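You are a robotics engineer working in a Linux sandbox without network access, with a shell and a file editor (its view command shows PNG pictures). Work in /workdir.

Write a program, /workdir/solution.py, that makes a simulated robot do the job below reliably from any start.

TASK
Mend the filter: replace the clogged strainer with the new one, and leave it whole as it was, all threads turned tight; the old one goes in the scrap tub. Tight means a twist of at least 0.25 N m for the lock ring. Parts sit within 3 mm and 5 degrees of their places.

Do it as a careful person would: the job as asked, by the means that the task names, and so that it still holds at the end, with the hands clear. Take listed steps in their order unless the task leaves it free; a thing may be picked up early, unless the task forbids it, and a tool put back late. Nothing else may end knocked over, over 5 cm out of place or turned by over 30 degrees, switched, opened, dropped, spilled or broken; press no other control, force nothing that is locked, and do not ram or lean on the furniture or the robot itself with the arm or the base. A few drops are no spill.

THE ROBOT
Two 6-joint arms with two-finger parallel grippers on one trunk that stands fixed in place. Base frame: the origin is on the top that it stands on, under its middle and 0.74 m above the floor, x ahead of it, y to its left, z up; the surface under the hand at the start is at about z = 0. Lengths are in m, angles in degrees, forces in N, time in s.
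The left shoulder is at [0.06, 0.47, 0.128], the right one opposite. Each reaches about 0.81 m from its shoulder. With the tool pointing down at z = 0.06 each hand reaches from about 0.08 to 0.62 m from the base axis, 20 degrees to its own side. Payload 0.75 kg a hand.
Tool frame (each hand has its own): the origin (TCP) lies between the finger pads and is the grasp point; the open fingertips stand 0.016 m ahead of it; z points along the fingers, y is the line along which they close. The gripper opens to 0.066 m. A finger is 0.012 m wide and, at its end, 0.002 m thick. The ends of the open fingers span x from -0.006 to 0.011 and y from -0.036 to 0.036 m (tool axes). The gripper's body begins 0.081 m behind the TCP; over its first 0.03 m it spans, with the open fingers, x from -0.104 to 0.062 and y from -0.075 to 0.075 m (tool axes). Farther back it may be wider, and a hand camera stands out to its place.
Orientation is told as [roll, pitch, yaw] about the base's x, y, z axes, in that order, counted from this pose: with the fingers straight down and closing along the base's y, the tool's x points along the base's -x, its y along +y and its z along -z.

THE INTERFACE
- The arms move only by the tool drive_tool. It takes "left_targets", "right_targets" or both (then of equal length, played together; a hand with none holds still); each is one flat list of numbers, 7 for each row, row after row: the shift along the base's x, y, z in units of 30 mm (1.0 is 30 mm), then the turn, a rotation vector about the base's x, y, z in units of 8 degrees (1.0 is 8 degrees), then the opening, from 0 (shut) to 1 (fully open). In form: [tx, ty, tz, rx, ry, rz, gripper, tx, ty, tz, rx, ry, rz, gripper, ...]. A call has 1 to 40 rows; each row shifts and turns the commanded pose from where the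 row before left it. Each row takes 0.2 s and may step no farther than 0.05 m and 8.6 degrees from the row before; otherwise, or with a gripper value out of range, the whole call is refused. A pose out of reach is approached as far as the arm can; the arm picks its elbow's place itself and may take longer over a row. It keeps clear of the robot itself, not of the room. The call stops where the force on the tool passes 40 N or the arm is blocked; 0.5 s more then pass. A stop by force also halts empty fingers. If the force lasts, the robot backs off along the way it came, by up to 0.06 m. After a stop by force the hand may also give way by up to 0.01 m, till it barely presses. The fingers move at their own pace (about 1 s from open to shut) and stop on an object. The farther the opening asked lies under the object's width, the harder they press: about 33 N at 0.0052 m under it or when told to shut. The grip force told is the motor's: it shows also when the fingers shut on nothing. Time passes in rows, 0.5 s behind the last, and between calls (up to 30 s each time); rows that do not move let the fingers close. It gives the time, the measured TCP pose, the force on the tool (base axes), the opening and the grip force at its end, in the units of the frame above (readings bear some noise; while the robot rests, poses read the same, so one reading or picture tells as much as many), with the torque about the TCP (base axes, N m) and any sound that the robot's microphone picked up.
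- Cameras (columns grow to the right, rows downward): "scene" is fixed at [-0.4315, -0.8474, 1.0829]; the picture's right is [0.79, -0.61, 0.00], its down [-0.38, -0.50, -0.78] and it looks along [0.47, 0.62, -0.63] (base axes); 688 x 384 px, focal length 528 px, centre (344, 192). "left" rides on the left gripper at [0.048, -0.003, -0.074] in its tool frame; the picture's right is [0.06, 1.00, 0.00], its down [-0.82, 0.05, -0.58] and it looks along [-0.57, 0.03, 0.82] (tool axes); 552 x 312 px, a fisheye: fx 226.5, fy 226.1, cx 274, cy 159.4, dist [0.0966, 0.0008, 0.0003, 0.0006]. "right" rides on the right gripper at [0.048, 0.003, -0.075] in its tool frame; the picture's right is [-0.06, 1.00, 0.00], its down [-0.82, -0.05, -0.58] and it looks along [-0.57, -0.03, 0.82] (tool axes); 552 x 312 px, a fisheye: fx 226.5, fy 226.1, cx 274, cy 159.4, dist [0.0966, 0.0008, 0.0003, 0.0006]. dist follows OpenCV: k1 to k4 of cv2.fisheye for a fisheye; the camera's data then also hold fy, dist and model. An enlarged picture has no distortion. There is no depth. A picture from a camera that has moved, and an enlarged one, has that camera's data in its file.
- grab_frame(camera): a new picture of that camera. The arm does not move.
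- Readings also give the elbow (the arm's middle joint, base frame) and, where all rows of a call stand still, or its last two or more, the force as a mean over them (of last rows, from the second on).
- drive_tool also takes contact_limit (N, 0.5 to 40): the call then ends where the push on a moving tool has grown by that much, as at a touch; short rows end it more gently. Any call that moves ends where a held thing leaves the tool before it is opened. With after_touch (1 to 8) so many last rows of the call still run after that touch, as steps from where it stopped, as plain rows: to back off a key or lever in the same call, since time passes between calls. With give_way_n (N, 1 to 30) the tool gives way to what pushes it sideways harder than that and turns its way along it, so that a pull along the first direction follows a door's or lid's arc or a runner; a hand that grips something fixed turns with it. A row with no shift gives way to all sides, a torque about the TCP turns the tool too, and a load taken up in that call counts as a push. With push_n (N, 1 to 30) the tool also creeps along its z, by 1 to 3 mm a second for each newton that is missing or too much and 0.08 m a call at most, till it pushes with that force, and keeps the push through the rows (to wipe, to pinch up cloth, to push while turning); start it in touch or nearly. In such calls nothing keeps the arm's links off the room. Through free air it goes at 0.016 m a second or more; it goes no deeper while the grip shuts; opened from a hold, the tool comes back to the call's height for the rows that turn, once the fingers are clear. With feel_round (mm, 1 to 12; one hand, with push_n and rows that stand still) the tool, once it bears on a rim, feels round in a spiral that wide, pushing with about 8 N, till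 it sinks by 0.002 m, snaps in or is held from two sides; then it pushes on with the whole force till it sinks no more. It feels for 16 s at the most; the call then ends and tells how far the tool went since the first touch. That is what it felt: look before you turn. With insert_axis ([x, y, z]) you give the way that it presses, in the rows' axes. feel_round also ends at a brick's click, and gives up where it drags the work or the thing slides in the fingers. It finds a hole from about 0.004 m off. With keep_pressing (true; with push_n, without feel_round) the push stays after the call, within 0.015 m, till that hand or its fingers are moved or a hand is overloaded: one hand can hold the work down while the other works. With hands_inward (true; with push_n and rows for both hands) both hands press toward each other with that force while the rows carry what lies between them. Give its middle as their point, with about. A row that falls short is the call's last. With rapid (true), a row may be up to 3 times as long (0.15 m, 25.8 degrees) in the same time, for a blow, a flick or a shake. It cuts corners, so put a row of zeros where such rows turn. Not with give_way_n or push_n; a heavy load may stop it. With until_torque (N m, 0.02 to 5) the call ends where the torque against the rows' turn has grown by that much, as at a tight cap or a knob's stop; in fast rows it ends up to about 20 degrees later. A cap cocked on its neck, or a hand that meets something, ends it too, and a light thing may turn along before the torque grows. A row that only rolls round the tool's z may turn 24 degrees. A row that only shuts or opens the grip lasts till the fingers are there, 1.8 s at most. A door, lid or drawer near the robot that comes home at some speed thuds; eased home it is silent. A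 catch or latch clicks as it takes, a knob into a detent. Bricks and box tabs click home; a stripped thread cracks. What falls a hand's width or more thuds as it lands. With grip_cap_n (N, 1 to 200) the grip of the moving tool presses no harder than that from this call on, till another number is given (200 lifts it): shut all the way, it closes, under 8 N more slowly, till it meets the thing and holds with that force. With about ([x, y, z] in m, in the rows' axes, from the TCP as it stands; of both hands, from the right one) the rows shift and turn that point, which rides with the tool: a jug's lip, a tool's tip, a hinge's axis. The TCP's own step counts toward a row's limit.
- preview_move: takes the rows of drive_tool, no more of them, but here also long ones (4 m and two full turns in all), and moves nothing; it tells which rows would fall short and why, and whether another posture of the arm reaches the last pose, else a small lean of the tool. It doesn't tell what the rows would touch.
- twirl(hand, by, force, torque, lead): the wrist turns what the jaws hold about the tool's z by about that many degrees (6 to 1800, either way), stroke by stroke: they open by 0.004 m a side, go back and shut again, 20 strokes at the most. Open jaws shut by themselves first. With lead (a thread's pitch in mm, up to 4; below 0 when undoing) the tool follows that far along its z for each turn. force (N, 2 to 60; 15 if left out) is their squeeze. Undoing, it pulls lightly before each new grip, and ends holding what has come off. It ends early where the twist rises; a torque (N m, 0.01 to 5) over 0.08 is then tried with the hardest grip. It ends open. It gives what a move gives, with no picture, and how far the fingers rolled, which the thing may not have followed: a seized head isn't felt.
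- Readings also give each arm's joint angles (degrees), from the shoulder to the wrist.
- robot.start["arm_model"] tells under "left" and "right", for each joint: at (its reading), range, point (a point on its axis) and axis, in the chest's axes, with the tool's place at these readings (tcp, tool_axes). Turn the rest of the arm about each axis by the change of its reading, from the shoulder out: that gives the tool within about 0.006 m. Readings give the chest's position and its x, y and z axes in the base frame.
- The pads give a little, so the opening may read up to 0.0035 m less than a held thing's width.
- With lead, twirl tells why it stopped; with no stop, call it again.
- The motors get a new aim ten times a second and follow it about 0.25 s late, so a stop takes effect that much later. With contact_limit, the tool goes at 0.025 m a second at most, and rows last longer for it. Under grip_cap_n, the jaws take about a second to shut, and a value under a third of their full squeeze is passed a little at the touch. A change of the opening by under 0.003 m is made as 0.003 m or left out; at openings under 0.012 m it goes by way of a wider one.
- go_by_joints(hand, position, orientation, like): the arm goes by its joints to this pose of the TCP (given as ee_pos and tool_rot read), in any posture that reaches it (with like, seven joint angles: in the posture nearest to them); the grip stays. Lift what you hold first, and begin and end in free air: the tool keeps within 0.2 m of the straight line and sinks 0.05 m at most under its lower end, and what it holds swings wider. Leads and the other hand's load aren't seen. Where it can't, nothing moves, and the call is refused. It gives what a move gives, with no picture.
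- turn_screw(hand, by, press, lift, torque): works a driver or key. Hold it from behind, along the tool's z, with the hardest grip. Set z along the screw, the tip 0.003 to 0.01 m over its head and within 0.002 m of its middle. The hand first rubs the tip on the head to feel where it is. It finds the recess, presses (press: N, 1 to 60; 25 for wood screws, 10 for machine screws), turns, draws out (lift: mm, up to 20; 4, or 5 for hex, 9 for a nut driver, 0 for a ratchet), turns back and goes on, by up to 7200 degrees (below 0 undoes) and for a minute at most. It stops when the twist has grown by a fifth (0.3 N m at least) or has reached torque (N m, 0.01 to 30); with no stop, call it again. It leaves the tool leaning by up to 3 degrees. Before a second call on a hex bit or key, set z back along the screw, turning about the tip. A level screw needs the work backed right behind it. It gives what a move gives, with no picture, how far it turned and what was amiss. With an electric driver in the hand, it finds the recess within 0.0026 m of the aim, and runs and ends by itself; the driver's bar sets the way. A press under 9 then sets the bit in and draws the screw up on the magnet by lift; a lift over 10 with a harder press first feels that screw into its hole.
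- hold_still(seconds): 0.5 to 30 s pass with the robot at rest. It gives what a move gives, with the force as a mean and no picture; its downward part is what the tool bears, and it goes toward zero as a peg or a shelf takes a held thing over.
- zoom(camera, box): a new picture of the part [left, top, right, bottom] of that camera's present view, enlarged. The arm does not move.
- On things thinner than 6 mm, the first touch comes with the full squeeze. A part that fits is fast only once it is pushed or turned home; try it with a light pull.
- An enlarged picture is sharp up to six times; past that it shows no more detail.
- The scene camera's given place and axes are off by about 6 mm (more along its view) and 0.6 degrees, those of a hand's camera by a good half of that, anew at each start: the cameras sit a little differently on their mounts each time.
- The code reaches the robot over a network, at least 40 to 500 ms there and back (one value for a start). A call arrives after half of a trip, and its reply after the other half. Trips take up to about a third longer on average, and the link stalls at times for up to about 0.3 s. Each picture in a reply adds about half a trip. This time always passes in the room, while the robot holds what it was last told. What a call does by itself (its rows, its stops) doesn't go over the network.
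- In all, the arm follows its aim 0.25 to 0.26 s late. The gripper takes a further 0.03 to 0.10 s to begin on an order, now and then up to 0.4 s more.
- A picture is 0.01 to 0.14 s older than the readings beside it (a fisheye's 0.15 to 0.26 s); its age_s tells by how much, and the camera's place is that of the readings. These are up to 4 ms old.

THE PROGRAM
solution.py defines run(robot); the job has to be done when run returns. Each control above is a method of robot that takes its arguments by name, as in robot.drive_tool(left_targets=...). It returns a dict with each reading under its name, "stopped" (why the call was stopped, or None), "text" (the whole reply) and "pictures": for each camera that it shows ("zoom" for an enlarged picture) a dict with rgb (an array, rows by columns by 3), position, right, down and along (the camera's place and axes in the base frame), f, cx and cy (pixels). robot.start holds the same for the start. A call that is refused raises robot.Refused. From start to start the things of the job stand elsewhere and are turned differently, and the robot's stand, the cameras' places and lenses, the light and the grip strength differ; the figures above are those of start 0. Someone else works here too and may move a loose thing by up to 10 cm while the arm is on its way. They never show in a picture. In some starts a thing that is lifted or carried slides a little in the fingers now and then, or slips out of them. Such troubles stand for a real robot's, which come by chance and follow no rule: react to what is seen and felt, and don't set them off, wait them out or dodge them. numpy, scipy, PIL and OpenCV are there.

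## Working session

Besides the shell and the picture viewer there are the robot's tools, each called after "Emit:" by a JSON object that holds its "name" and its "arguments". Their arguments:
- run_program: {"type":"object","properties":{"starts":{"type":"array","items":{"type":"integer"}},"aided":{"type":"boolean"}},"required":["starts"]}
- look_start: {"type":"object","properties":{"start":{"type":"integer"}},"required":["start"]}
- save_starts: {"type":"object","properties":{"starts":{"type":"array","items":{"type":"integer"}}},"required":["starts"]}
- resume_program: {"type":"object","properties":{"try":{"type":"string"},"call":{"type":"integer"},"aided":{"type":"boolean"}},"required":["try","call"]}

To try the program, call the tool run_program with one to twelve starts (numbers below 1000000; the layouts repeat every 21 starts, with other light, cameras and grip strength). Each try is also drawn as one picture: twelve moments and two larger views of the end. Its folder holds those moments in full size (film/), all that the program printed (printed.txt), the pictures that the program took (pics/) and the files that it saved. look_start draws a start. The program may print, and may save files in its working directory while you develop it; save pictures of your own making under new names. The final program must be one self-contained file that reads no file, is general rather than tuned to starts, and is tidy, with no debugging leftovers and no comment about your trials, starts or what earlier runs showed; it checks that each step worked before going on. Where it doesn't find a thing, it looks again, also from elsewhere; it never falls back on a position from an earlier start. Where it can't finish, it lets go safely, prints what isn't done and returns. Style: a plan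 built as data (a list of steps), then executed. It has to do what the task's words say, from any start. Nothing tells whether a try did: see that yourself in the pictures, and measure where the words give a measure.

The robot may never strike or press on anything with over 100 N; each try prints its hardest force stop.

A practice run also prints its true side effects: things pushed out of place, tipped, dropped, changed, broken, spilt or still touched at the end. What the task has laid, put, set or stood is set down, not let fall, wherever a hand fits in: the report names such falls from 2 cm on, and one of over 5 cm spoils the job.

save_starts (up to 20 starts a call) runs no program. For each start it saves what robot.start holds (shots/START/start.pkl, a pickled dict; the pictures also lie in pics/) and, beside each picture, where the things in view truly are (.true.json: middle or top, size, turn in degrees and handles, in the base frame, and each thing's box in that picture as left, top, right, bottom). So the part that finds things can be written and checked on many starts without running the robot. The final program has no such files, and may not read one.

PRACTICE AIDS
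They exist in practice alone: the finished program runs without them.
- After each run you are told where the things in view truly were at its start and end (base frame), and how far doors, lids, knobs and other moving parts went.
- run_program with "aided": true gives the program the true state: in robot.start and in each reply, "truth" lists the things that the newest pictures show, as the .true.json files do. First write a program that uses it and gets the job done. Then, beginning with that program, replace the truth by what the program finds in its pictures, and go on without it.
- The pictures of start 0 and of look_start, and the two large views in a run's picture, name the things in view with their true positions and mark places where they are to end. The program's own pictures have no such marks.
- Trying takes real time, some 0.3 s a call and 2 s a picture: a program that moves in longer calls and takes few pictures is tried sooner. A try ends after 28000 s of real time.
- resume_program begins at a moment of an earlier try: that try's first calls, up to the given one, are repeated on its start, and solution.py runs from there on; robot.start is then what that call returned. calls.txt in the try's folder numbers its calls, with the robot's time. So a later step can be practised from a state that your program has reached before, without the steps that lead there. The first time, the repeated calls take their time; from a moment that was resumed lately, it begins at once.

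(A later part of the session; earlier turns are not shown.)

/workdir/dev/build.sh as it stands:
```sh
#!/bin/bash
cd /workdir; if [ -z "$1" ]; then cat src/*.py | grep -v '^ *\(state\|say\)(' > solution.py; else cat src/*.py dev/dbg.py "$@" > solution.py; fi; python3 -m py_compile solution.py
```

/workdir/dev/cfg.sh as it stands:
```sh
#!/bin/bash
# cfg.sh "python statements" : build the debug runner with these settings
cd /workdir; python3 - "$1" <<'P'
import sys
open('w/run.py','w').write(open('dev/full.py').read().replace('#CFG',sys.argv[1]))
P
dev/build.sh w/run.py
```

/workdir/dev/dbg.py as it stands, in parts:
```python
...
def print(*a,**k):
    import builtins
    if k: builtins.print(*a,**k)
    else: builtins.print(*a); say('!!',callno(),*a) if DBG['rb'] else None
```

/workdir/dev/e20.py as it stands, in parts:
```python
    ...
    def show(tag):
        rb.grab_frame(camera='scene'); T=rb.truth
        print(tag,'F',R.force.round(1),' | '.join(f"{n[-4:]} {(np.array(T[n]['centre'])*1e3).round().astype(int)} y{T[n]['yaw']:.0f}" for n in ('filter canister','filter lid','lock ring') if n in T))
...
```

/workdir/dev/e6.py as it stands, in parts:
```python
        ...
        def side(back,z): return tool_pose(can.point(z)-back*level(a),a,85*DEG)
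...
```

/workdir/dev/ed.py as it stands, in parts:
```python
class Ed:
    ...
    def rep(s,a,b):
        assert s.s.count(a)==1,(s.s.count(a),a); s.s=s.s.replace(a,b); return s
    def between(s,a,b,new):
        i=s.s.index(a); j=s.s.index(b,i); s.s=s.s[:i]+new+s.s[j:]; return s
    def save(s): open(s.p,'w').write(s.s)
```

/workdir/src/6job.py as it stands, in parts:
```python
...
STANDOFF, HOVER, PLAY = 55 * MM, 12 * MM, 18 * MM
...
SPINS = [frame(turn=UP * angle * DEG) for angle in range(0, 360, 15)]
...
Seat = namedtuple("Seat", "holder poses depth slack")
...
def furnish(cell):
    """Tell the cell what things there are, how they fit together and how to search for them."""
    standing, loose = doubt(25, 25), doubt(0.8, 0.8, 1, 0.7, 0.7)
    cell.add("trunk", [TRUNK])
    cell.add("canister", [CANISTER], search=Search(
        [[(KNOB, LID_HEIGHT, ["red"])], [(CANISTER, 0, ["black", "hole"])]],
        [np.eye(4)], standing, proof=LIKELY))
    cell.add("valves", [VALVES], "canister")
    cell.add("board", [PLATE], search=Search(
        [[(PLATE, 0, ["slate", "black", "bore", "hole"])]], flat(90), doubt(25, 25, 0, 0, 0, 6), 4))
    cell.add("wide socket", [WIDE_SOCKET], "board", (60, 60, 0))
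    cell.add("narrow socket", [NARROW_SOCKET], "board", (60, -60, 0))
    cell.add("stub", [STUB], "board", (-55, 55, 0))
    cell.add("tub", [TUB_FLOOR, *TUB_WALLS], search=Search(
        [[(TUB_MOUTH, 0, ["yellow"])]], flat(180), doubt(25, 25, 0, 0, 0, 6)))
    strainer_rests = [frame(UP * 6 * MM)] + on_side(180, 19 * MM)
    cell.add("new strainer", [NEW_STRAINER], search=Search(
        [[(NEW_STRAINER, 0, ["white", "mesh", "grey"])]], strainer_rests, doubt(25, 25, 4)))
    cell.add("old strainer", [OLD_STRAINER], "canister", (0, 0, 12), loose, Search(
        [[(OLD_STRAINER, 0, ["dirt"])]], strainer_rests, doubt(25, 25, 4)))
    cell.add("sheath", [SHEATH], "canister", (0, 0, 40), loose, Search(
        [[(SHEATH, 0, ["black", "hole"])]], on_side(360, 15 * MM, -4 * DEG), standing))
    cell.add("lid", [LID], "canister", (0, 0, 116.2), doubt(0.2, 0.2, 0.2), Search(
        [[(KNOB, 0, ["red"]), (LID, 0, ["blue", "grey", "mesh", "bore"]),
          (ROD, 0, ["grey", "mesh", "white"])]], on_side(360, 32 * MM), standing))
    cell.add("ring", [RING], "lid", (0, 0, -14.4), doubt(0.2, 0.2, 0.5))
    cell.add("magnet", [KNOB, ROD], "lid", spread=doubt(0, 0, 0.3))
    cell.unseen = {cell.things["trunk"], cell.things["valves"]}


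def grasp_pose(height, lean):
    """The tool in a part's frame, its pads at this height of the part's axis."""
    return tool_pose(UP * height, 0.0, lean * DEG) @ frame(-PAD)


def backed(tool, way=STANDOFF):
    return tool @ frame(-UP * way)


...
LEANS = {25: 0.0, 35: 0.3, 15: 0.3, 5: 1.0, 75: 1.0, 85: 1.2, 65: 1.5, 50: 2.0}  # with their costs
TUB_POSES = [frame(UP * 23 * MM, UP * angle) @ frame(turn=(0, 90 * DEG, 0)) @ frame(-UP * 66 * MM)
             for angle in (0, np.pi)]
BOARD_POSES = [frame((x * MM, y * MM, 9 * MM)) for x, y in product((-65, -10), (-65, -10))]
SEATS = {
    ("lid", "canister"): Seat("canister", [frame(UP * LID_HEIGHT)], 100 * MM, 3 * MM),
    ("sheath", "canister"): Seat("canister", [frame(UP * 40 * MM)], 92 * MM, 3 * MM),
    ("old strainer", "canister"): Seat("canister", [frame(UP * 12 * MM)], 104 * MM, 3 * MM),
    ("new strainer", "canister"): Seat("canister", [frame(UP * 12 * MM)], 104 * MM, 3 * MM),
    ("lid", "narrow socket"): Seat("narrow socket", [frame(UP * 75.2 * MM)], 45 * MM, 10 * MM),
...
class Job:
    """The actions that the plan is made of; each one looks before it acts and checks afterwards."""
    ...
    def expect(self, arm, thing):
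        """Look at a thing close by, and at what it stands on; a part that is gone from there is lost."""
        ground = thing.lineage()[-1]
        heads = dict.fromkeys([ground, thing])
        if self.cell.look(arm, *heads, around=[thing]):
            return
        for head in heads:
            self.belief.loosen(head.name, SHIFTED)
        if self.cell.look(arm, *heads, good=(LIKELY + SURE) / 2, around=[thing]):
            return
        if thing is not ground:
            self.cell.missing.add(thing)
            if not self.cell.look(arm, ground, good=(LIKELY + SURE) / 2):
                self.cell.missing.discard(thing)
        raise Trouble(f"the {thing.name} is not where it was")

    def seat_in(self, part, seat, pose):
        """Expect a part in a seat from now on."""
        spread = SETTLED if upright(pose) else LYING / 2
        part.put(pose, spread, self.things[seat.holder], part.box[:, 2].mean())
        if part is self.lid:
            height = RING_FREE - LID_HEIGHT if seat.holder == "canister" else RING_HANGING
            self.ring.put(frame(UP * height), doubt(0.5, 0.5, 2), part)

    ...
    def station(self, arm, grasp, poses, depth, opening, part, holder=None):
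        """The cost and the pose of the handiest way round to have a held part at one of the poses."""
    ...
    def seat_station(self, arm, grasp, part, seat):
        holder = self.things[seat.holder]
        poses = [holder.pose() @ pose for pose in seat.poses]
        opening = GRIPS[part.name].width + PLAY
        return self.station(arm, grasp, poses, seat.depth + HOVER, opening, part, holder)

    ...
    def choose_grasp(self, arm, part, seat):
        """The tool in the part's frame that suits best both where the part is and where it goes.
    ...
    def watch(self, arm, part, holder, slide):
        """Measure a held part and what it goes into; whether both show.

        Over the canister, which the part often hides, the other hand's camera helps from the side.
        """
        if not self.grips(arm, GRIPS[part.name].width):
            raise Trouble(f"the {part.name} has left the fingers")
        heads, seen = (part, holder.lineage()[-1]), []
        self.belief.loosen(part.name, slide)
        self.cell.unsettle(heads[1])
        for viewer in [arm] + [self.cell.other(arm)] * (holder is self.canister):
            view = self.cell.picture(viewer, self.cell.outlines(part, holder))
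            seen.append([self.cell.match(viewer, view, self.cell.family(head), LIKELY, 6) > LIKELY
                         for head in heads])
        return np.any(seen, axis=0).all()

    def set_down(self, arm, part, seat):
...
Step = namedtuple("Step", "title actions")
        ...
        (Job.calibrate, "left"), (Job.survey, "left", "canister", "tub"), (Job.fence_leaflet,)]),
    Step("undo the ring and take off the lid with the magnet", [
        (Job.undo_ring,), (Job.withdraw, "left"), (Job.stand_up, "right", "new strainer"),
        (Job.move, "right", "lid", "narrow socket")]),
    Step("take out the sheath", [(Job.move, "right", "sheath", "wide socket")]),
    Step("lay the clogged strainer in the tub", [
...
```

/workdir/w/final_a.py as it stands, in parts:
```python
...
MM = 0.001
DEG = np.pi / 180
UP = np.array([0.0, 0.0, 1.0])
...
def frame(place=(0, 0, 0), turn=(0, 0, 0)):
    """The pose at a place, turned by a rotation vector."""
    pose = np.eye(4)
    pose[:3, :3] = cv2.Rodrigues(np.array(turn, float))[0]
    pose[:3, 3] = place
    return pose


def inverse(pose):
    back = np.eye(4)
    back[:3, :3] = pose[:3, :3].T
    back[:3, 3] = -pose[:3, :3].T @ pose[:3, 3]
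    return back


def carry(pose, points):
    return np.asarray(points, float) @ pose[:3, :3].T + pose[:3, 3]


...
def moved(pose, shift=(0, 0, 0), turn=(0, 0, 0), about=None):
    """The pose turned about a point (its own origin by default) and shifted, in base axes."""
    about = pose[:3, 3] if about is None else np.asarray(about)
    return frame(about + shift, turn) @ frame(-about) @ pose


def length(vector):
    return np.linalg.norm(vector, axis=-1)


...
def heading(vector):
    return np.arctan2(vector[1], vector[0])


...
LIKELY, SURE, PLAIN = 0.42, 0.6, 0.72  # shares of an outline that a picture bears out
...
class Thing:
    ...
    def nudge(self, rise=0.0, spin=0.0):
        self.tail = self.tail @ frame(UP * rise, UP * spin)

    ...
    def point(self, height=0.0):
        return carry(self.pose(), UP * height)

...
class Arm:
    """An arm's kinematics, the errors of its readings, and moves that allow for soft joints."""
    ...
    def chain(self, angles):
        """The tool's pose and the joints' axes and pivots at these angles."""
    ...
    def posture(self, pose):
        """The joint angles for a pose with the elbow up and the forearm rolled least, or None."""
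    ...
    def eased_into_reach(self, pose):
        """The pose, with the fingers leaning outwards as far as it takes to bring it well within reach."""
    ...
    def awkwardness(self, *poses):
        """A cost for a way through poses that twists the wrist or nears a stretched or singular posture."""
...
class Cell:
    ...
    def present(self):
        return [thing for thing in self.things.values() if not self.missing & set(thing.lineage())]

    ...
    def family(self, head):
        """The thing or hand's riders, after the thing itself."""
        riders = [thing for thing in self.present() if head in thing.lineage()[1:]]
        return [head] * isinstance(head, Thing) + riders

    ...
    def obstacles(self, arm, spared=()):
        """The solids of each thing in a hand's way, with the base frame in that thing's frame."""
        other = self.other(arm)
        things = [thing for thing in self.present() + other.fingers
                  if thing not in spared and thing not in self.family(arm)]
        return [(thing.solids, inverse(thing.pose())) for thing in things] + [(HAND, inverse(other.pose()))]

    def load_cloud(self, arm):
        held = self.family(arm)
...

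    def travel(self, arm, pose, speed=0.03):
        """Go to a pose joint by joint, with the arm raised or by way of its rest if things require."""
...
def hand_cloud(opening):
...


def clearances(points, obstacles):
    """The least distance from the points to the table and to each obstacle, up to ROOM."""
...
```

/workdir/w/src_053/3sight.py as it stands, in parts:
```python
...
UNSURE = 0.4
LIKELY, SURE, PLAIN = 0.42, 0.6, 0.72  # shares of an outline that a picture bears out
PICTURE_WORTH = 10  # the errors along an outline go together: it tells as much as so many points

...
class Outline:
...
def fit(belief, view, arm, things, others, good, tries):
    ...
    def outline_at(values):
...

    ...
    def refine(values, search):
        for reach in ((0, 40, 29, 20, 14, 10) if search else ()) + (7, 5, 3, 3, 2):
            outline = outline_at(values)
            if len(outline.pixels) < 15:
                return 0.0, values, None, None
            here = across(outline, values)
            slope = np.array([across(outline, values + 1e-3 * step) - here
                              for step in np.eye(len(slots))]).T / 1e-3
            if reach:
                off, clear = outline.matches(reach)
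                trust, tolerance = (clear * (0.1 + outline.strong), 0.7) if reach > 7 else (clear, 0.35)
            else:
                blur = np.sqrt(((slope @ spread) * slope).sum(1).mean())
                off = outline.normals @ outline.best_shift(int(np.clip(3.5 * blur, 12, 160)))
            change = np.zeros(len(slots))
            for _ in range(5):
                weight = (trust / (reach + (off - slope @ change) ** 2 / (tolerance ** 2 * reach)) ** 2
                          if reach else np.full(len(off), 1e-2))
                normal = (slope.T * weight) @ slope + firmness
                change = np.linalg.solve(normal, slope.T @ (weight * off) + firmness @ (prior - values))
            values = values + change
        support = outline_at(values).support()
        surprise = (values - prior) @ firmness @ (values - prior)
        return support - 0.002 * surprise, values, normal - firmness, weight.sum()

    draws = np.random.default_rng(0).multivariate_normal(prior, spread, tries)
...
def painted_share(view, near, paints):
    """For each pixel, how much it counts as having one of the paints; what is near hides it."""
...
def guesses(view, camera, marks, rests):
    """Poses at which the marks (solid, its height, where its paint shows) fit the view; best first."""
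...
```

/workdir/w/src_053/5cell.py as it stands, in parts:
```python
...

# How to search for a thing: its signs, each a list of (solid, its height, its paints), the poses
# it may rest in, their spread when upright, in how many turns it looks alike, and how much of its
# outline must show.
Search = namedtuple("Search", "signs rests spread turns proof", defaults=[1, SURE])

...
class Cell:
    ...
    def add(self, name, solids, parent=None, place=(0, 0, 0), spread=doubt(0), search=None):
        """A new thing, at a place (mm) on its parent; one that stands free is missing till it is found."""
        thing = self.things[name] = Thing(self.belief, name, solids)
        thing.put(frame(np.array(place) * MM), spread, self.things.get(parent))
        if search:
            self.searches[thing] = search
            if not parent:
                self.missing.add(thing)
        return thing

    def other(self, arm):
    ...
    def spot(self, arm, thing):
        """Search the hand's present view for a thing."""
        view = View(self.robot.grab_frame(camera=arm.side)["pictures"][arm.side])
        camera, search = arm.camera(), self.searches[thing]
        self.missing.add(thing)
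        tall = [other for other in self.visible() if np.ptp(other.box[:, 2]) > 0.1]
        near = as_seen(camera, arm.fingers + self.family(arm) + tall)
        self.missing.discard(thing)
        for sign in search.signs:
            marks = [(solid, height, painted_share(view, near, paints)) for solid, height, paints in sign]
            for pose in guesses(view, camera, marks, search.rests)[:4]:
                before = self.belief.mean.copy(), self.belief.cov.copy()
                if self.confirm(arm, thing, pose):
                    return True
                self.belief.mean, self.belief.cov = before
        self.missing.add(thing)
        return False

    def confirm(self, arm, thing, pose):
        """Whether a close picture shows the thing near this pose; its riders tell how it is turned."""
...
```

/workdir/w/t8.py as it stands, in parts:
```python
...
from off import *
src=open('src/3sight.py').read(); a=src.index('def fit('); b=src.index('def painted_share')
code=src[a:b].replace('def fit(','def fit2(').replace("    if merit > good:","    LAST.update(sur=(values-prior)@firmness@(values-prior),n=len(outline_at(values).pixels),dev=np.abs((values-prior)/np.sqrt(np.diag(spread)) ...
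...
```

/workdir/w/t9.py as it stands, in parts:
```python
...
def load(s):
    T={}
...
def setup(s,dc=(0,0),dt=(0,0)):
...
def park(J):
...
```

```bash
cd /workdir; cat > w/t10.py <<'E'
import sys; sys.path.insert(0,'w')
from t9 import *
J=setup(12,(-.02,.014)); park(J); L=J.left; part,seat=J.things['old strainer'],SEATS['old strainer','tub']; tub=J.things['tub']; C=J.cell
hand=hand_cloud(.0367+PLAY); own=C.family(part); ob=C.obstacles(L,own); names=['table']+[getattr(t,'name','finger') for t in C.present()+J.right.fingers if t not in own]+['hand']
for lean in (85,75,65):
  g=grasp_pose(.115,lean)
  for k,pose in enumerate(TUB_POSES):
    for i,spin in enumerate(SPINS):
        tool=tub.pose()@pose@spin@g
        if tool[2,2]>-0.5: continue
        stops=[backed(tool),tool,moved(tool,UP*.122)]
        qs=[L.posture(p) for p in stops]
        hands=np.vstack([carry(t,hand) for t in (stops[0],backed(tool,STANDOFF/2),tool,stops[2])]); gaps=clearances(hands,ob)
        print(lean,k,i,tool[:3,3].round(3),'%.1f'%L.awkwardness(*stops),[None if q is None else (q/DEG).round().astype(int).tolist() for q in qs][1],[q is None for q in qs],{n:round(x*1e3) for n,x in zip(names,gaps) if x<.02})
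E
python3 w/t10.py
```

```text
85 0 0 [0.168 0.231 0.031] 0.0 [67, -1, 133, -2, 53, -17] [False, False, False] {'table': 14, 'canister': -1, 'tub': 9}
85 0 1 [0.166 0.231 0.03 ] 0.3 [78, -2, 135, -20, 51, 7] [False, False, False] {'table': 7, 'canister': -1, 'tub': 0}
85 0 2 [0.164 0.23  0.03 ] 0.9 [89, 1, 137, -37, 56, 30] [False, False, False] {'table': 1, 'canister': 0, 'tub': -2}
85 0 3 [0.162 0.23  0.028] 1.7 [98, 8, 137, -48, 64, 48] [False, False, False] {'table': -4, 'canister': 7, 'valves': 9, 'tub': -2}
85 0 21 [0.173 0.231 0.028] 0.9 [44, 19, 120, 29, 80, -58] [False, False, False] {'table': -4, 'valves': 19, 'tub': -2, 'leaflet': -62}
85 0 22 [0.171 0.231 0.03 ] 0.6 [49, 10, 124, 22, 70, -49] [False, False, False] {'table': 1, 'canister': 13, 'tub': -2, 'leaflet': -4}
85 0 23 [0.17  0.231 0.03 ] 0.3 [57, 3, 129, 12, 60, -36] [False, False, False] {'table': 7, 'canister': 2, 'tub': 0}
85 1 0 [0.158 0.335 0.031] inf [51, -26, 156, 4, 46, 143] [True, False, True] {'table': 14, 'tub': 9}
85 1 1 [0.16  0.335 0.03 ] 2.2 [37, -16, 151, 17, 55, 122] [False, False, False] {'table': 7, 'tub': 0}
85 1 2 [0.162 0.336 0.03 ] 2.1 [29, -5, 145, 23, 65, 111] [False, False, False] {'table': 1, 'tub': -2, 'leaflet': 6}
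85 1 3 [0.164 0.336 0.028] 2.0 [23, 7, 139, 25, 75, 105] [False, False, False] {'table': -4, 'tub': -2, 'leaflet': -51}
85 1 21 [0.153 0.335 0.028] inf [111, -12, 164, -52, 59, -116] [False, False, True] {'table': -4, 'tub': -2}
85 1 22 [0.155 0.335 0.03 ] inf [93, -25, 163, -42, 49, -144] [True, False, True] {'table': 1, 'tub': -2}
85 1 23 [0.156 0.335 0.03 ] inf None [True, True, True] {'table': 7, 'tub': 0}
75 0 0 [0.168 0.23  0.03 ] 0.0 [69, 5, 126, -5, 63, -13] [False, False, False] {'table': 14, 'canister': -16, 'tub': 8}
75 0 1 [0.166 0.229 0.03 ] 0.2 [78, 5, 129, -18, 62, 6] [False, False, False] {'table': 6, 'canister': -16, 'valves': 19, 'tub': -1}
75 0 2 [0.164 0.229 0.029] 0.7 [88, 8, 130, -31, 65, 26] [False, False, False] {'table': 0, 'canister': -16, 'valves': 8, 'tub': -2}
75 0 3 [0.163 0.229 0.028] 1.3 [95, 13, 130, -41, 71, 43] [False, False, False] {'table': -4, 'canister': -12, 'valves': -6, 'tub': -1}
75 0 21 [0.173 0.23  0.028] 0.7 [48, 23, 114, 23, 86, -54] [False, False, False] {'table': -4, 'canister': 12, 'valves': -1, 'tub': -1, 'leaflet': -62}
75 0 22 [0.171 0.23  0.029] 0.4 [53, 15, 118, 16, 77, -44] [False, False, False] {'table': 0, 'canister': -2, 'valves': 8, 'tub': -2, 'leaflet': -4}
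75 0 23 [0.169 0.23  0.03 ] 0.1 [60, 9, 122, 7, 69, -31] [False, False, False] {'table': 6, 'canister': -15, 'valves': 19, 'tub': -1}
75 1 0 [0.158 0.336 0.03 ] inf [41, -31, 161, 16, 40, 125] [True, False, True] {'table': 14, 'tub': 8}
75 1 1 [0.16  0.337 0.03 ] 2.1 [28, -20, 155, 27, 52, 107] [False, False, False] {'table': 6, 'tub': -1}
75 1 2 [0.162 0.337 0.029] 2.1 [21, -7, 149, 30, 62, 100] [False, False, False] {'table': 0, 'tub': -2, 'leaflet': 9}
75 1 3 [0.163 0.337 0.028] 2.1 [17, 6, 143, 31, 72, 97] [False, False, False] {'table': -4, 'tub': -1, 'leaflet': -45}
75 1 21 [0.153 0.336 0.028] inf None [False, True, True] {'table': -4, 'tub': -1}
75 1 22 [0.155 0.336 0.029] inf None [True, True, True] {'table': 0, 'tub': -2}
75 1 23 [0.157 0.336 0.03 ] inf None [True, True, True] {'table': 6, 'tub': -1}
65 0 0 [0.168 0.228 0.029] 0.0 [71, 12, 119, -6, 73, -11] [False, False, False] {'table': 13, 'canister': -26, 'valves': 3, 'tub': 2}
65 0 1 [0.166 0.228 0.029] 0.2 [79, 12, 122, -17, 72, 6] [False, False, False] {'table': 6, 'canister': -25, 'valves': -4, 'tub': -1}
65 0 2 [0.165 0.228 0.028] 0.5 [86, 14, 123, -28, 74, 23] [False, False, False] {'table': 0, 'canister': -27, 'valves': -13, 'tub': -1}
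65 0 3 [0.163 0.228 0.027] 1.0 [93, 19, 123, -36, 79, 39] [False, False, False] {'table': -4, 'canister': -24, 'valves': -23, 'tub': -2}
65 0 21 [0.172 0.229 0.027] 0.5 [52, 27, 108, 18, 92, -51] [False, False, False] {'table': -4, 'canister': -6, 'valves': -18, 'tub': -2, 'leaflet': -47}
65 0 22 [0.171 0.229 0.028] 0.3 [57, 20, 113, 12, 84, -40] [False, False, False] {'table': 0, 'canister': -16, 'valves': -13, 'tub': -1, 'leaflet': -4}
65 0 23 [0.169 0.229 0.029] 0.1 [63, 15, 116, 4, 77, -27] [False, False, False] {'table': 6, 'canister': -25, 'valves': -4, 'tub': -1}
65 1 0 [0.158 0.338 0.029] inf [28, -35, 166, 34, 39, 98] [False, False, True] {'table': 13, 'tub': 2}
65 1 1 [0.16  0.338 0.029] 2.2 [18, -21, 160, 38, 51, 89] [False, False, False] {'table': 6, 'tub': -1}
65 1 2 [0.161 0.338 0.028] 2.1 [12, -8, 153, 38, 62, 88] [False, False, False] {'table': 0, 'tub': -1, 'leaflet': 13}
65 1 3 [0.163 0.338 0.027] 2.2 [9, 5, 147, 37, 71, 88] [False, False, False] {'table': -4, 'tub': -2, 'leaflet': -34}
65 1 21 [0.154 0.337 0.027] inf None [True, True, True] {'table': -4, 'tub': -2}
65 1 22 [0.155 0.337 0.028] inf None [True, True, True] {'table': 0, 'tub': -1}
65 1 23 [0.157 0.337 0.029] inf None [True, True, True] {'table': 6, 'tub': -1}
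```

```bash
cd /workdir; cat > w/t11.py <<'E'
import sys; sys.path.insert(0,'w')
from t9 import *
for s in range(21):
    T={}
    for k in (s,s+21,s+42,s+63):
        T=load(k)
        if T: break
    if not T: print(s,'none'); continue
    c=T.get('filter canister',T.get('red magnet')); t=T['scrap tub']; b=T['service board']; n=T['strainer']
    f=lambda t:(np.array(t['centre'][:2])*1e3).round().astype(int)
    loc=frame(turn=-UP*(b['yaw']+90)*DEG)[:2,:2]@(f(n)-f(b))
    print(s,'can',f(c),'tub',f(t),round(t['yaw']),'rel',f(t)-f(c),'board',f(b),round(b['yaw']),'rel',f(b)-f(c),'str',loc.round(),n['tilt'],round(n['yaw']), 'leaf',f(T['leaflet']) if 'leaflet' in T else '')
E
python3 w/t11.py
```

```text
0 can [129  23] tub [116 257] -95 rel [-13 234] board [ 165 -250] -98 rel [  36 -273] str [-22.  14.] 0 -163 leaf [365 337]
1 can [254  66] tub [221 273] -81 rel [-33 207] board [ 315 -204] -96 rel [  61 -270] str [-173.  -20.] 90 85 leaf [514 375]
2 can [291  56] tub [273 308] -94 rel [-18 252] board [ 305 -227] -112 rel [  14 -283] str [4. 8.] 0 66 leaf [574 426]
3 can [257  55] tub [169 248] -82 rel [-88 193] board [ 191 -229] -66 rel [ -66 -284] str [-69.  10.] 0 -157 leaf [436 415]
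4 can [222  54] tub [217 269] -105 rel [ -5 215] board [ 238 -234] -96 rel [  16 -288] str [-60. -22.] 0 -149 leaf [469 374]
5 can [281  90] tub [270 314] -81 rel [-11 224] board [ 292 -228] -81 rel [  11 -318] str [-35. -26.] 0 -50 leaf [516 407]
6 can [199  30] tub [122 223] -89 rel [-77 193] board [ 147 -250] -81 rel [ -52 -280] str [-48. -19.] 0 -33 leaf [403 369]
7 can [304  -9] tub [214 261] -83 rel [-90 270] board [ 263 -277] -86 rel [ -41 -268] str [-87. -39.] 0 -34 leaf [449 373]
8 can [280  70] tub [270 298] -108 rel [-10 228] board [ 341 -233] -109 rel [  61 -303] str [-90. -24.] 0 9 leaf [598 413]
9 can [273  76] tub [263 296] -85 rel [-10 220] board [ 294 -219] -114 rel [  21 -295] str [-5. 43.] 0 -13 leaf [491 416]
10 can [212  -9] tub [118 206] -88 rel [-94 215] board [ 160 -257] -99 rel [ -52 -248] str [-66.  -5.] 0 -154 leaf [351 317]
11 can [185  19] tub [169 239] -98 rel [-16 220] board [ 212 -242] -91 rel [  27 -261] str [32. 20.] 0 -159 leaf [438 342]
12 can [186  79] tub [163 283] -85 rel [-23 204] board [ 217 -235] -92 rel [  31 -314] str [-185.  -16.] 90 -93 leaf [425 358]
13 can [139  24] tub [114 243] -97 rel [-25 219] board [ 159 -253] -81 rel [  20 -277] str [-53. -41.] 0 -94 leaf [393 355]
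14 can [317  78] tub [214 304] -72 rel [-103  226] board [ 250 -200] -92 rel [ -67 -278] str [-81.  75.] 0 -165 leaf [479 426]
15 can [270  91] tub [274 298] -96 rel [  4 207] board [ 309 -222] -84 rel [  39 -313] str [-190.  -16.] 90 99 leaf [552 379]
16 can [223   4] tub [224 221] -83 rel [  1 217] board [ 266 -255] -89 rel [  43 -259] str [22. 66.] 0 -40 leaf [455 380]
17 can [234  41] tub [210 265] -115 rel [-24 224] board [ 310 -255] -92 rel [  76 -296] str [-97.  -8.] 0 58 leaf [448 344]
18 can [245   8] tub [213 219] -79 rel [-32 211] board [ 240 -247] -89 rel [  -5 -255] str [ 73. 162.] 90 167 leaf [444 383]
19 can [199  66] tub [168 271] -84 rel [-31 205] board [ 205 -230] -99 rel [   6 -296] str [-80. -28.] 0 -60 leaf [460 421]
20 none
```

```bash
cd /workdir; cat > w/t12.py <<'E'
import sys; sys.path.insert(0,'w')
from t9 import *
import t9
def tubposes(turns,mids):
    return [frame(UP*23*MM,UP*(end+turn)*DEG)@frame(turn=(0,90*DEG,0))@frame(-UP*mid*MM) for mid in mids for turn in turns for end in (0,180)]
sets={'old':TUB_POSES,'shift':tubposes((0,),(66,76)),'both':tubposes((0,-18,18),(66,76))}
rng=np.random.default_rng(int(sys.argv[1]))
for s in [12,3,6,19,15,1,18,4,13,0,10,11]*2:
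    dc=rng.uniform(-.02,.02,2)+(0,.008); dt=rng.uniform(-.012,.012,2)
    J=setup(s,dc,dt); park(J); L=J.left; part=J.things['old strainer']; tub=J.things['tub']; tub.nudge(spin=rng.uniform(-12,12)*DEG)
    out=[]
    for k,P in sets.items():
        seat=Seat('tub',P,.11,.05); t0=time.time()
        g=J.choose_grasp(L,part,seat)
        if not g: out.append(f'{k} NONE'); continue
        cost,p=J.seat_station(L,g[1],part,seat); loc=inverse(tub.pose())@p
        out.append(f"{k} lean {np.degrees(np.arccos(-g[1][2,2])):.0f} cost {cost:.1f} yaw {heading(loc[:3,2])/DEG:.0f} mid {length(loc[:2,3])*1e3:.0f} {time.time()-t0:.1f}s")
    print(s,((tub.point()-J.canister.point())[:2]*1e3).round(),' | '.join(out),flush=True)
E
(python3 w/t12.py 1 > w/o1.txt &); python3 w/t12.py 2 > w/o2.txt; sleep 5; cat w/o1.txt w/o2.txt
```

```text
12 [-32. 189.] old lean 65 cost 12.9 yaw 180 mid 66 0.7s | shift lean 85 cost 7.5 yaw -0 mid 76 1.3s | both lean 85 cost 7.5 yaw -0 mid 76 4.0s
3 [-87. 173.] old lean 85 cost 3.7 yaw -0 mid 66 0.7s | shift lean 85 cost 3.7 yaw -0 mid 66 1.4s | both lean 85 cost 3.7 yaw -0 mid 66 4.3s
6 [-91. 190.] old lean 85 cost 3.7 yaw 0 mid 66 0.8s | shift lean 85 cost 3.7 yaw 0 mid 66 1.5s | both lean 85 cost 3.7 yaw 0 mid 66 4.3s
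19 [-31. 205.] old lean 85 cost 5.7 yaw 0 mid 66 0.7s | shift lean 85 cost 3.9 yaw 0 mid 76 1.4s | both lean 85 cost 3.9 yaw 0 mid 76 4.1s
15 [ -6. 219.] old lean 85 cost 3.9 yaw -0 mid 66 0.7s | shift lean 85 cost 3.9 yaw -0 mid 66 1.3s | both lean 85 cost 3.9 yaw -0 mid 66 3.8s
1 [-47. 189.] old lean 85 cost 6.7 yaw 180 mid 66 0.7s | shift lean 85 cost 6.2 yaw -0 mid 76 1.3s | both lean 85 cost 6.2 yaw -0 mid 76 4.0s
18 [-30. 225.] old lean 85 cost 3.7 yaw 0 mid 66 0.7s | shift lean 85 cost 3.7 yaw 0 mid 66 1.3s | both lean 85 cost 3.7 yaw 0 mid 66 4.0s
4 [-21. 224.] old lean 85 cost 4.0 yaw -0 mid 66 0.9s | shift lean 85 cost 4.0 yaw -0 mid 66 1.8s | both lean 85 cost 4.0 yaw -0 mid 66 5.0s
13 [-28. 191.] old lean 85 cost 9.5 yaw 0 mid 66 0.7s | shift lean 85 cost 6.8 yaw 0 mid 76 1.4s | both lean 85 cost 6.8 yaw 0 mid 76 4.2s
0 [ -7. 217.] old lean 85 cost 3.7 yaw -0 mid 66 0.8s | shift lean 85 cost 3.7 yaw -0 mid 76 1.4s | both lean 85 cost 3.7 yaw -0 mid 76 4.0s
10 [-109.  203.] old lean 85 cost 3.7 yaw 0 mid 66 0.8s | shift lean 85 cost 3.7 yaw 0 mid 66 1.5s | both lean 85 cost 3.7 yaw 0 mid 66 4.4s
11 [  9. 207.] old lean 85 cost 5.7 yaw 0 mid 66 0.9s | shift lean 85 cost 3.9 yaw 0 mid 76 1.5s | both lean 85 cost 3.9 yaw 0 mid 76 4.3s
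12 [-10. 221.] old lean 85 cost 3.7 yaw 0 mid 66 0.7s | shift lean 85 cost 3.7 yaw 0 mid 66 1.4s | both lean 85 cost 3.7 yaw 0 mid 66 4.2s
3 [-76. 204.] old lean 85 cost 3.7 yaw 0 mid 66 0.7s | shift lean 85 cost 3.7 yaw 0 mid 76 1.4s | both lean 85 cost 3.7 yaw 0 mid 76 4.1s
6 [-54. 184.] old lean 85 cost 8.7 yaw -0 mid 66 0.7s | shift lean 85 cost 6.3 yaw -0 mid 76 1.4s | both lean 85 cost 6.3 yaw -0 mid 76 4.6s
19 [ -2. 198.] old lean 85 cost 6.1 yaw -0 mid 66 0.7s | shift lean 85 cost 4.4 yaw -0 mid 76 1.4s | both lean 85 cost 4.4 yaw -0 mid 76 4.0s
15 [  4. 202.] old lean 85 cost 5.4 yaw 180 mid 66 0.8s | shift lean 85 cost 4.5 yaw -0 mid 76 1.4s | both lean 85 cost 4.5 yaw -0 mid 76 4.2s
1 [-24. 183.] old lean 85 cost 5.9 yaw 180 mid 66 0.8s | shift lean 85 cost 5.9 yaw 180 mid 66 1.5s | both lean 85 cost 5.9 yaw 180 mid 66 4.4s
18 [-42. 204.] old lean 85 cost 5.3 yaw -0 mid 66 0.8s | shift lean 85 cost 3.8 yaw -0 mid 76 1.3s | both lean 85 cost 3.8 yaw -0 mid 76 4.1s
4 [  1. 220.] old lean 85 cost 3.9 yaw 0 mid 66 0.8s | shift lean 85 cost 3.9 yaw 0 mid 76 1.6s | both lean 85 cost 3.9 yaw 0 mid 76 4.4s
13 [-22. 217.] old lean 85 cost 3.8 yaw -0 mid 66 0.7s | shift lean 85 cost 3.7 yaw -0 mid 76 1.4s | both lean 85 cost 3.7 yaw -0 mid 76 4.2s
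0 [-14. 236.] old lean 85 cost 3.7 yaw 0 mid 66 0.8s | shift lean 85 cost 3.7 yaw 0 mid 66 1.4s | both lean 85 cost 3.7 yaw 0 mid 66 4.3s
10 [-90. 230.] old lean 85 cost 3.7 yaw 0 mid 66 0.8s | shift lean 85 cost 3.7 yaw 0 mid 66 1.4s | both lean 85 cost 3.7 yaw 0 mid 66 4.0s
11 [ -3. 221.] old lean 85 cost 3.8 yaw 0 mid 66 0.7s | shift lean 85 cost 3.8 yaw 0 mid 66 1.4s | both lean 85 cost 3.8 yaw 0 mid 66 4.5s
12 [ -6. 194.] old lean 85 cost 9.0 yaw -0 mid 66 0.7s | shift lean 85 cost 6.3 yaw -0 mid 76 1.3s | both lean 85 cost 6.3 yaw -0 mid 76 4.0s
3 [-108.  192.] old lean 85 cost 3.7 yaw -0 mid 66 0.8s | shift lean 85 cost 3.7 yaw -0 mid 66 1.4s | both lean 85 cost 3.7 yaw -0 mid 66 4.0s
6 [-81. 203.] old lean 85 cost 3.7 yaw 0 mid 66 0.7s | shift lean 85 cost 3.7 yaw 0 mid 66 1.4s | both lean 85 cost 3.7 yaw 0 mid 66 4.2s
19 [-32. 176.] old lean 65 cost 9.7 yaw 180 mid 66 0.7s | shift lean 65 cost 9.7 yaw 180 mid 66 1.4s | both lean 85 cost 10.7 yaw -18 mid 76 4.4s
15 [ 20. 205.] old lean 85 cost 4.9 yaw 180 mid 66 0.8s | shift lean 85 cost 4.2 yaw 0 mid 76 1.5s | both lean 85 cost 4.2 yaw 0 mid 76 4.5s
1 [-45. 191.] old lean 85 cost 5.7 yaw 180 mid 66 0.8s | shift lean 85 cost 5.1 yaw 0 mid 76 1.5s | both lean 85 cost 5.1 yaw 0 mid 76 4.3s
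18 [-16. 196.] old lean 85 cost 6.6 yaw 180 mid 66 0.8s | shift lean 85 cost 5.7 yaw 0 mid 76 1.5s | both lean 85 cost 5.7 yaw 0 mid 76 4.2s
4 [  1. 215.] old lean 85 cost 3.9 yaw 0 mid 66 0.8s | shift lean 85 cost 3.9 yaw 0 mid 66 1.6s | both lean 85 cost 3.9 yaw 0 mid 66 4.5s
13 [-33. 206.] old lean 85 cost 4.8 yaw -0 mid 66 0.8s | shift lean 85 cost 3.7 yaw -0 mid 76 1.4s | both lean 85 cost 3.7 yaw -0 mid 76 4.1s
0 [-13. 216.] old lean 85 cost 3.7 yaw 0 mid 66 0.7s | shift lean 85 cost 3.7 yaw 0 mid 66 1.4s | both lean 85 cost 3.7 yaw 0 mid 66 4.3s
10 [-93. 217.] old lean 85 cost 3.7 yaw 0 mid 66 0.7s | shift lean 85 cost 3.7 yaw 0 mid 66 1.4s | both lean 85 cost 3.7 yaw 0 mid 66 4.2s
11 [-29. 206.] old lean 85 cost 3.8 yaw -0 mid 66 0.8s | shift lean 85 cost 3.8 yaw -0 mid 66 1.6s | both lean 85 cost 3.8 yaw -0 mid 66 4.5s
12 [ -7. 199.] old lean 85 cost 8.1 yaw 0 mid 66 0.8s | shift lean 85 cost 5.1 yaw 0 mid 76 1.5s | both lean 85 cost 5.1 yaw 0 mid 76 4.4s
3 [-103.  201.] old lean 85 cost 3.7 yaw -0 mid 66 0.7s | shift lean 85 cost 3.7 yaw -0 mid 66 1.4s | both lean 85 cost 3.7 yaw -0 mid 66 4.1s
6 [-71. 169.] old lean 85 cost 5.9 yaw -0 mid 66 0.8s | shift lean 85 cost 5.1 yaw -0 mid 76 1.5s | both lean 85 cost 5.1 yaw -0 mid 76 4.4s
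19 [-38. 183.] old NONE | shift lean 85 cost 8.4 yaw 0 mid 76 1.4s | both lean 85 cost 8.4 yaw 0 mid 76 4.0s
15 [ 33. 214.] old lean 85 cost 4.3 yaw -0 mid 66 0.9s | shift lean 85 cost 4.1 yaw -0 mid 76 1.7s | both lean 85 cost 4.1 yaw -0 mid 76 4.9s
1 [-17. 209.] old lean 85 cost 5.0 yaw 0 mid 66 0.8s | shift lean 85 cost 3.8 yaw 0 mid 76 1.5s | both lean 85 cost 3.8 yaw 0 mid 76 4.4s
18 [-56. 194.] old lean 85 cost 6.5 yaw 180 mid 66 0.8s | shift lean 85 cost 4.5 yaw 0 mid 76 1.5s | both lean 85 cost 4.5 yaw 0 mid 76 4.3s
4 [-11. 198.] old lean 85 cost 3.9 yaw 0 mid 66 0.9s | shift lean 85 cost 3.9 yaw 0 mid 66 1.8s | both lean 85 cost 3.9 yaw 0 mid 66 4.9s
13 [-20. 214.] old lean 85 cost 4.0 yaw -0 mid 66 0.7s | shift lean 85 cost 3.7 yaw -0 mid 76 1.4s | both lean 85 cost 3.7 yaw -0 mid 76 4.0s
0 [-38. 245.] old lean 85 cost 3.7 yaw 0 mid 66 0.7s | shift lean 85 cost 3.7 yaw 0 mid 66 1.3s | both lean 85 cost 3.7 yaw 0 mid 66 4.0s
10 [-78. 224.] old lean 85 cost 3.7 yaw -0 mid 66 0.7s | shift lean 85 cost 3.7 yaw -0 mid 66 1.4s | both lean 85 cost 3.7 yaw -0 mid 66 3.8s
11 [-41. 212.] old lean 85 cost 3.7 yaw -0 mid 66 0.7s | shift lean 85 cost 3.7 yaw -0 mid 66 1.4s | both lean 85 cost 3.7 yaw -0 mid 66 4.3s
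```

```bash
cd /workdir; for d in runs/03[6-9]* runs/04* runs/05[0-2]*; do [ -f $d/out.txt ] && grep -h "L canister" $d/out.txt | awk -v d=$d '{print $5}' | sort -n | awk -v d=$d '{a[NR]=$1} END{if(NR) print d, NR, a[1],a[2],a[3],a[4],"med",a[int((NR+1)/2)]}'; done | column -c 200; grep -A12 -h "CKPT recover" runs/0[3-5]*/out.txt | grep "L canister" | awk '{print $5}' | sort -n | tr '\n' ' '
```

```text
0.06 0.09 0.11 0.11 0.11 0.12 0.12 0.12 0.14 0.16 0.17 0.17 0.17 0.17 0.17 0.17 0.18 0.18 0.18 0.19 0.19 0.20 0.20 0.20 0.21 0.21 0.22 0.22 0.22 0.22 0.22 0.22 0.22 0.22 0.22 0.23 0.23 0.23 0.24 0.24 0.26 0.27 0.28 0.29 0.30 0.30 0.30 0.31 0.33 0.33 0.35 0.35 0.36 0.37 0.37 0.37 0.37 0.43 0.44 0.44 0.46 0.55 0.55 0.56 0.68 0.68 0.68 0.69 0.69 0.69 0.70 0.70 0.71 0.71 0.72 0.72 0.72 0.72 0.72 0.72 0.73 0.73 0.74 0.75 0.75 0.76 0.76 0.76 0.76 0.76 0.77 0.77 0.77 0.77 0.78 0.78 0.78 0.79 0.79 0.79 0.79 0.79 0.80 0.81 0.81 0.81 0.82 0.82 0.82 0.82 0.82 0.83 0.84 0.85 0.87 0.87 bash: column: command not found
```

```bash
cd /workdir/dev; cat ed.py | head -20; python3 - <<'E'
from ed import Ed
Ed('3sight.py').rep('''LIKELY, SURE, PLAIN = 0.42, 0.6, 0.72  # shares of an outline that a picture bears out
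''','''LIKELY, FAIR, SURE, PLAIN = 0.42, 0.51, 0.6, 0.72  # shares of an outline that a picture bears out
FAR_FETCHED = 30  # a fit that strays so far from what is known, in squared spreads, is of something else
''').rep('''        support = outline_at(values).support()
        surprise = (values - prior) @ firmness @ (values - prior)
''','''        surprise = (values - prior) @ firmness @ (values - prior)
        support = outline_at(values).support() if surprise < FAR_FETCHED else 0.0
''').save()
Ed('5cell.py').between('''        for sign in search.signs:
''','''        self.missing.add(thing)
        return False
''','''        solids = [solid for part in self.family(thing) for solid in part.solids]
        sign = next((sign for sign in search.signs if sign[0][0] in solids), search.signs[-1])
        marks = [(solid, height, painted_share(view, near, paints)) for solid, height, paints in sign]
        for pose in guesses(view, camera, marks, search.rests)[:4]:
            before = self.belief.mean.copy(), self.belief.cov.copy()
            if self.confirm(arm, thing, pose) and self.has_room(thing):
                return True
            self.belief.mean, self.belief.cov = before
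''').save()
E
sed -n '/def spot/,/def confirm/p' ../src/5cell.py
```

```text
class Ed:
    def __init__(s,p): s.p='/workdir/src/'+p; s.s=open(s.p).read()
    def rep(s,a,b):
        assert s.s.count(a)==1,(s.s.count(a),a); s.s=s.s.replace(a,b); return s
    def between(s,a,b,new):
        i=s.s.index(a); j=s.s.index(b,i); s.s=s.s[:i]+new+s.s[j:]; return s
    def save(s): open(s.p,'w').write(s.s)
    def spot(self, arm, thing):
        """Search the hand's present view for a thing."""
        view = View(self.robot.grab_frame(camera=arm.side)["pictures"][arm.side])
        camera, search = arm.camera(), self.searches[thing]
        self.missing.add(thing)
        tall = [other for other in self.visible() if np.ptp(other.box[:, 2]) > 0.1]
        near = as_seen(camera, arm.fingers + self.family(arm) + tall)
        self.missing.discard(thing)
        solids = [solid for part in self.family(thing) for solid in part.solids]
        sign = next((sign for sign in search.signs if sign[0][0] in solids), search.signs[-1])
        marks = [(solid, height, painted_share(view, near, paints)) for solid, height, paints in sign]
        for pose in guesses(view, camera, marks, search.rests)[:4]:
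            before = self.belief.mean.copy(), self.belief.cov.copy()
            if self.confirm(arm, thing, pose) and self.has_room(thing):
                return True
            self.belief.mean, self.belief.cov = before
        self.missing.add(thing)
        return False

    def confirm(self, arm, thing, pose):
```

```bash
cd /workdir/dev; python3 - <<'E'
from ed import Ed
Ed('5cell.py').rep(' and self.has_room(thing):',':').rep('''# How to search for a thing: its signs, each a list of (solid, its height, its paints), the poses
# it may rest in, their spread when upright, in how many turns it looks alike, and how much of its
# outline must show.
''','''# How to search for a thing: its signs, each a list of (solid, its height, its paints), of which the
# first that it bears at present counts; the poses it may rest in; their spread when upright; in how
# many turns it looks alike; and how much of its outline must show.
''').save()
e=Ed('6job.py').rep('standing, proof=LIKELY))','standing, proof=FAIR))')
e.s=e.s.replace('good=(LIKELY + SURE) / 2','good=FAIR')
e.rep('''TUB_POSES = [frame(UP * 23 * MM, UP * angle) @ frame(turn=(0, 90 * DEG, 0)) @ frame(-UP * 66 * MM)
             for angle in (0, np.pi)]
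''','''TUB_POSES = [frame(UP * 23 * MM, UP * (end + skew) * DEG) @ frame((-foot * MM, 0, 0), (0, 90 * DEG, 0))
             for foot, skew, end in product((66, 76), (0, -18, 18), (0, 180))]
''').rep('''        Over the canister, which the part often hides, the other hand's camera helps from the side.
''','''        Over the canister, which the part often hides, the other hand's camera helps from the side.
        The bare board need not show: it may lie behind a level hand's camera, and has room to spare.
''').rep('''        return np.any(seen, axis=0).all()
''','''        part_seen, holder_seen = np.any(seen, axis=0)
        return part_seen and (holder_seen or holder.name == "board")
''').rep('''    Step("undo the ring and take off the lid with the magnet", [
        (Job.undo_ring,), (Job.withdraw, "left"), (Job.stand_up, "right", "new strainer"),
        (Job.move, "right", "lid", "narrow socket")]),
''','''    Step("have the new strainer standing ready", [
        (Job.stand_up, "right", "new strainer"), (Job.withdraw, "right")]),
    Step("undo the ring and take off the lid with the magnet", [
        (Job.undo_ring,), (Job.withdraw, "left"), (Job.move, "right", "lid", "narrow socket")]),
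''').save()
E
cd ..; git log --oneline 2>/dev/null | head -3; python3 - <<'E'
import sys; sys.path.insert(0,'/workdir/dev')
from off import *
a=frame(UP*23*MM,UP*np.pi)@frame(turn=(0,90*DEG,0))@frame(-UP*66*MM); print(np.abs(a-TUB_POSES[1]).max())
E
FENCE=1 python3 w/t6.py 1 12 15 18
```

```text
3.469446951953614e-18
1 hold 0.1 f75 l85 | turn 0.0 | new f-185 l5 1>3 f24 l85[-10. -10.] | lid f75 l35 0>0 | she f75 l25 4>0 | old f-60 l85 4>4 | new f39 l25 0>5 | she f39 l35 0>4 | lid f39 l35 0>0 6.5s
12 hold 0.0 f75 l85 | turn 0.0 | new f-183 l15 0>4 f-62 l75[-10. -65.] | lid f75 l35 0>1 | she f75 l25 4>0 | old f-75 l85 4>4 | new f13 l25 1>5 | she f58 l25 0>4 | lid f58 l35 1>0 6.7s
15 hold 0.1 f75 l85 | turn 0.0 | new f9 l5 0>4 f21 l85[-10. -10.] | lid f75 l35 1>1 | she f75 l35 4>1 | old f-60 l85 4>4 | new f51 l35 0>5 | she f51 l35 0>4 | lid f36 l35 0>1 7.0s
18 hold 0.2 f60 l85 | turn 0.0 | new f-103 l25 3>4 f-179 l65[-65. -65.] | lid f75 l25 0>0 | she f75 l25 4>0 | old f-60 l85 10>4 | new f-269 l15 1>5 | she f46 l25 0>4 | lid f31 l25 0>0 6.9s
```

```bash
cd /workdir; cat > w/t13.py <<'E'
import sys; sys.path.insert(0,'w')
from t9 import *
def put(A,q): A.angles=np.array(q); A.known={}; A.weight=A.load(A.angles)
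def follow(A,path):
    cloud=np.vstack([hand_cloud(A.opening),C.load_cloud(A)]); ob=C.obstacles(A)
    g=min(clearances(carry(A.chain(q)[0],cloud),ob).min() for q in path)
    out.append(f"{g*1e3:.0f}/{len(path)}"); put(A,path[-1])
Arm.follow=follow
for s in (1,12,15,18):
  for k in range(4):
    J=setup(s); C=J.cell; R=J.right; part=J.things['new strainer']; out=[]
    J.seat_in(part,SEATS['new strainer','board'],BOARD_POSES[k])
    g=grasp_pose(.083,85); cost,p=J.station(R,g,[J.canister.pose()],0,.066,J.canister)
    C.travel(R,R.eased_into_reach(backed(p@g))); q=R.posture(p@g); piv=R.chain(q)[2]
    d=min(length((piv[2]+t*(piv[4]-piv[2])-part.point(z))) for t in np.linspace(0,1,30) for z in (.06,.12))
    print(s,BOARD_POSES[k][:2,3]*1e3,'%.1f'%cost,'facing %.0f'%(heading((p@g)[:3,2])/DEG),out,'forearm-strainer %.0f'%(d*1e3))
for s in (0,2,3,4,5,6,7,8,9,10,11,13,14,16,17,19):
    try: J=setup(s)
    except Exception: continue
    C=J.cell; R=J.right; part=J.things['new strainer']; out=[]
    g=grasp_pose(.083,85); cost,p=J.station(R,g,[J.canister.pose()],0,.066,J.canister)
    q=R.posture(p@g); piv=R.chain(q)[2]
    d=min(length((piv[2]+t*(piv[4]-piv[2])-part.point(z))) for t in np.linspace(0,1,30) for z in (.06,.12))
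    print(s,'%.1f'%cost,'facing %.0f'%(heading((p@g)[:3,2])/DEG),'forearm-strainer %.0f'%(d*1e3))
E
python3 w/t13.py; dev/cfg.sh 'pass'
```

```text
1 [-65. -65.] 0.1 facing 75 ['25/37'] forearm-strainer 115
1 [-65. -10.] 0.3 facing 60 ['25/37'] forearm-strainer 126
1 [-10. -65.] 0.1 facing 75 ['25/37'] forearm-strainer 154
1 [-10. -10.] 0.1 facing 75 ['25/37'] forearm-strainer 127
12 [-65. -65.] 0.0 facing 75 ['25/37'] forearm-strainer 142
12 [-65. -10.] 1.9 facing 75 ['11/37'] forearm-strainer 96
12 [-10. -65.] 0.0 facing 75 ['25/37'] forearm-strainer 164
12 [-10. -10.] 0.0 facing 75 ['25/37'] forearm-strainer 125
15 [-65. -65.] 0.1 facing 75 ['25/37'] forearm-strainer 152
15 [-65. -10.] 0.2 facing 75 ['22/37'] forearm-strainer 106
15 [-10. -65.] 0.1 facing 75 ['25/37'] forearm-strainer 177
15 [-10. -10.] 0.1 facing 75 ['25/37'] forearm-strainer 136
18 [-65. -65.] 0.2 facing 60 ['25/42'] forearm-strainer 126
18 [-65. -10.] 0.7 facing 60 ['18/42'] forearm-strainer 79
18 [-10. -65.] 0.2 facing 60 ['25/42'] forearm-strainer 153
18 [-10. -10.] 0.2 facing 60 ['25/42'] forearm-strainer 116
0 3.3 facing 75 forearm-strainer 82
2 0.1 facing 60 forearm-strainer 153
3 0.9 facing 75 forearm-strainer 100
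4 0.5 facing 60 forearm-strainer 115
5 0.1 facing 75 forearm-strainer 124
6 0.9 facing 90 forearm-strainer 114
7 0.0 facing 60 forearm-strainer 113
8 0.2 facing 60 forearm-strainer 120
9 0.1 facing 75 forearm-strainer 102
10 2.0 facing 45 forearm-strainer 81
11 0.0 facing 75 forearm-strainer 119
13 1.3 facing 75 forearm-strainer 110
14 0.5 facing 75 forearm-strainer 82
16 0.4 facing 60 forearm-strainer 169
17 0.4 facing 60 forearm-strainer 131
19 0.6 facing 90 forearm-strainer 99
```

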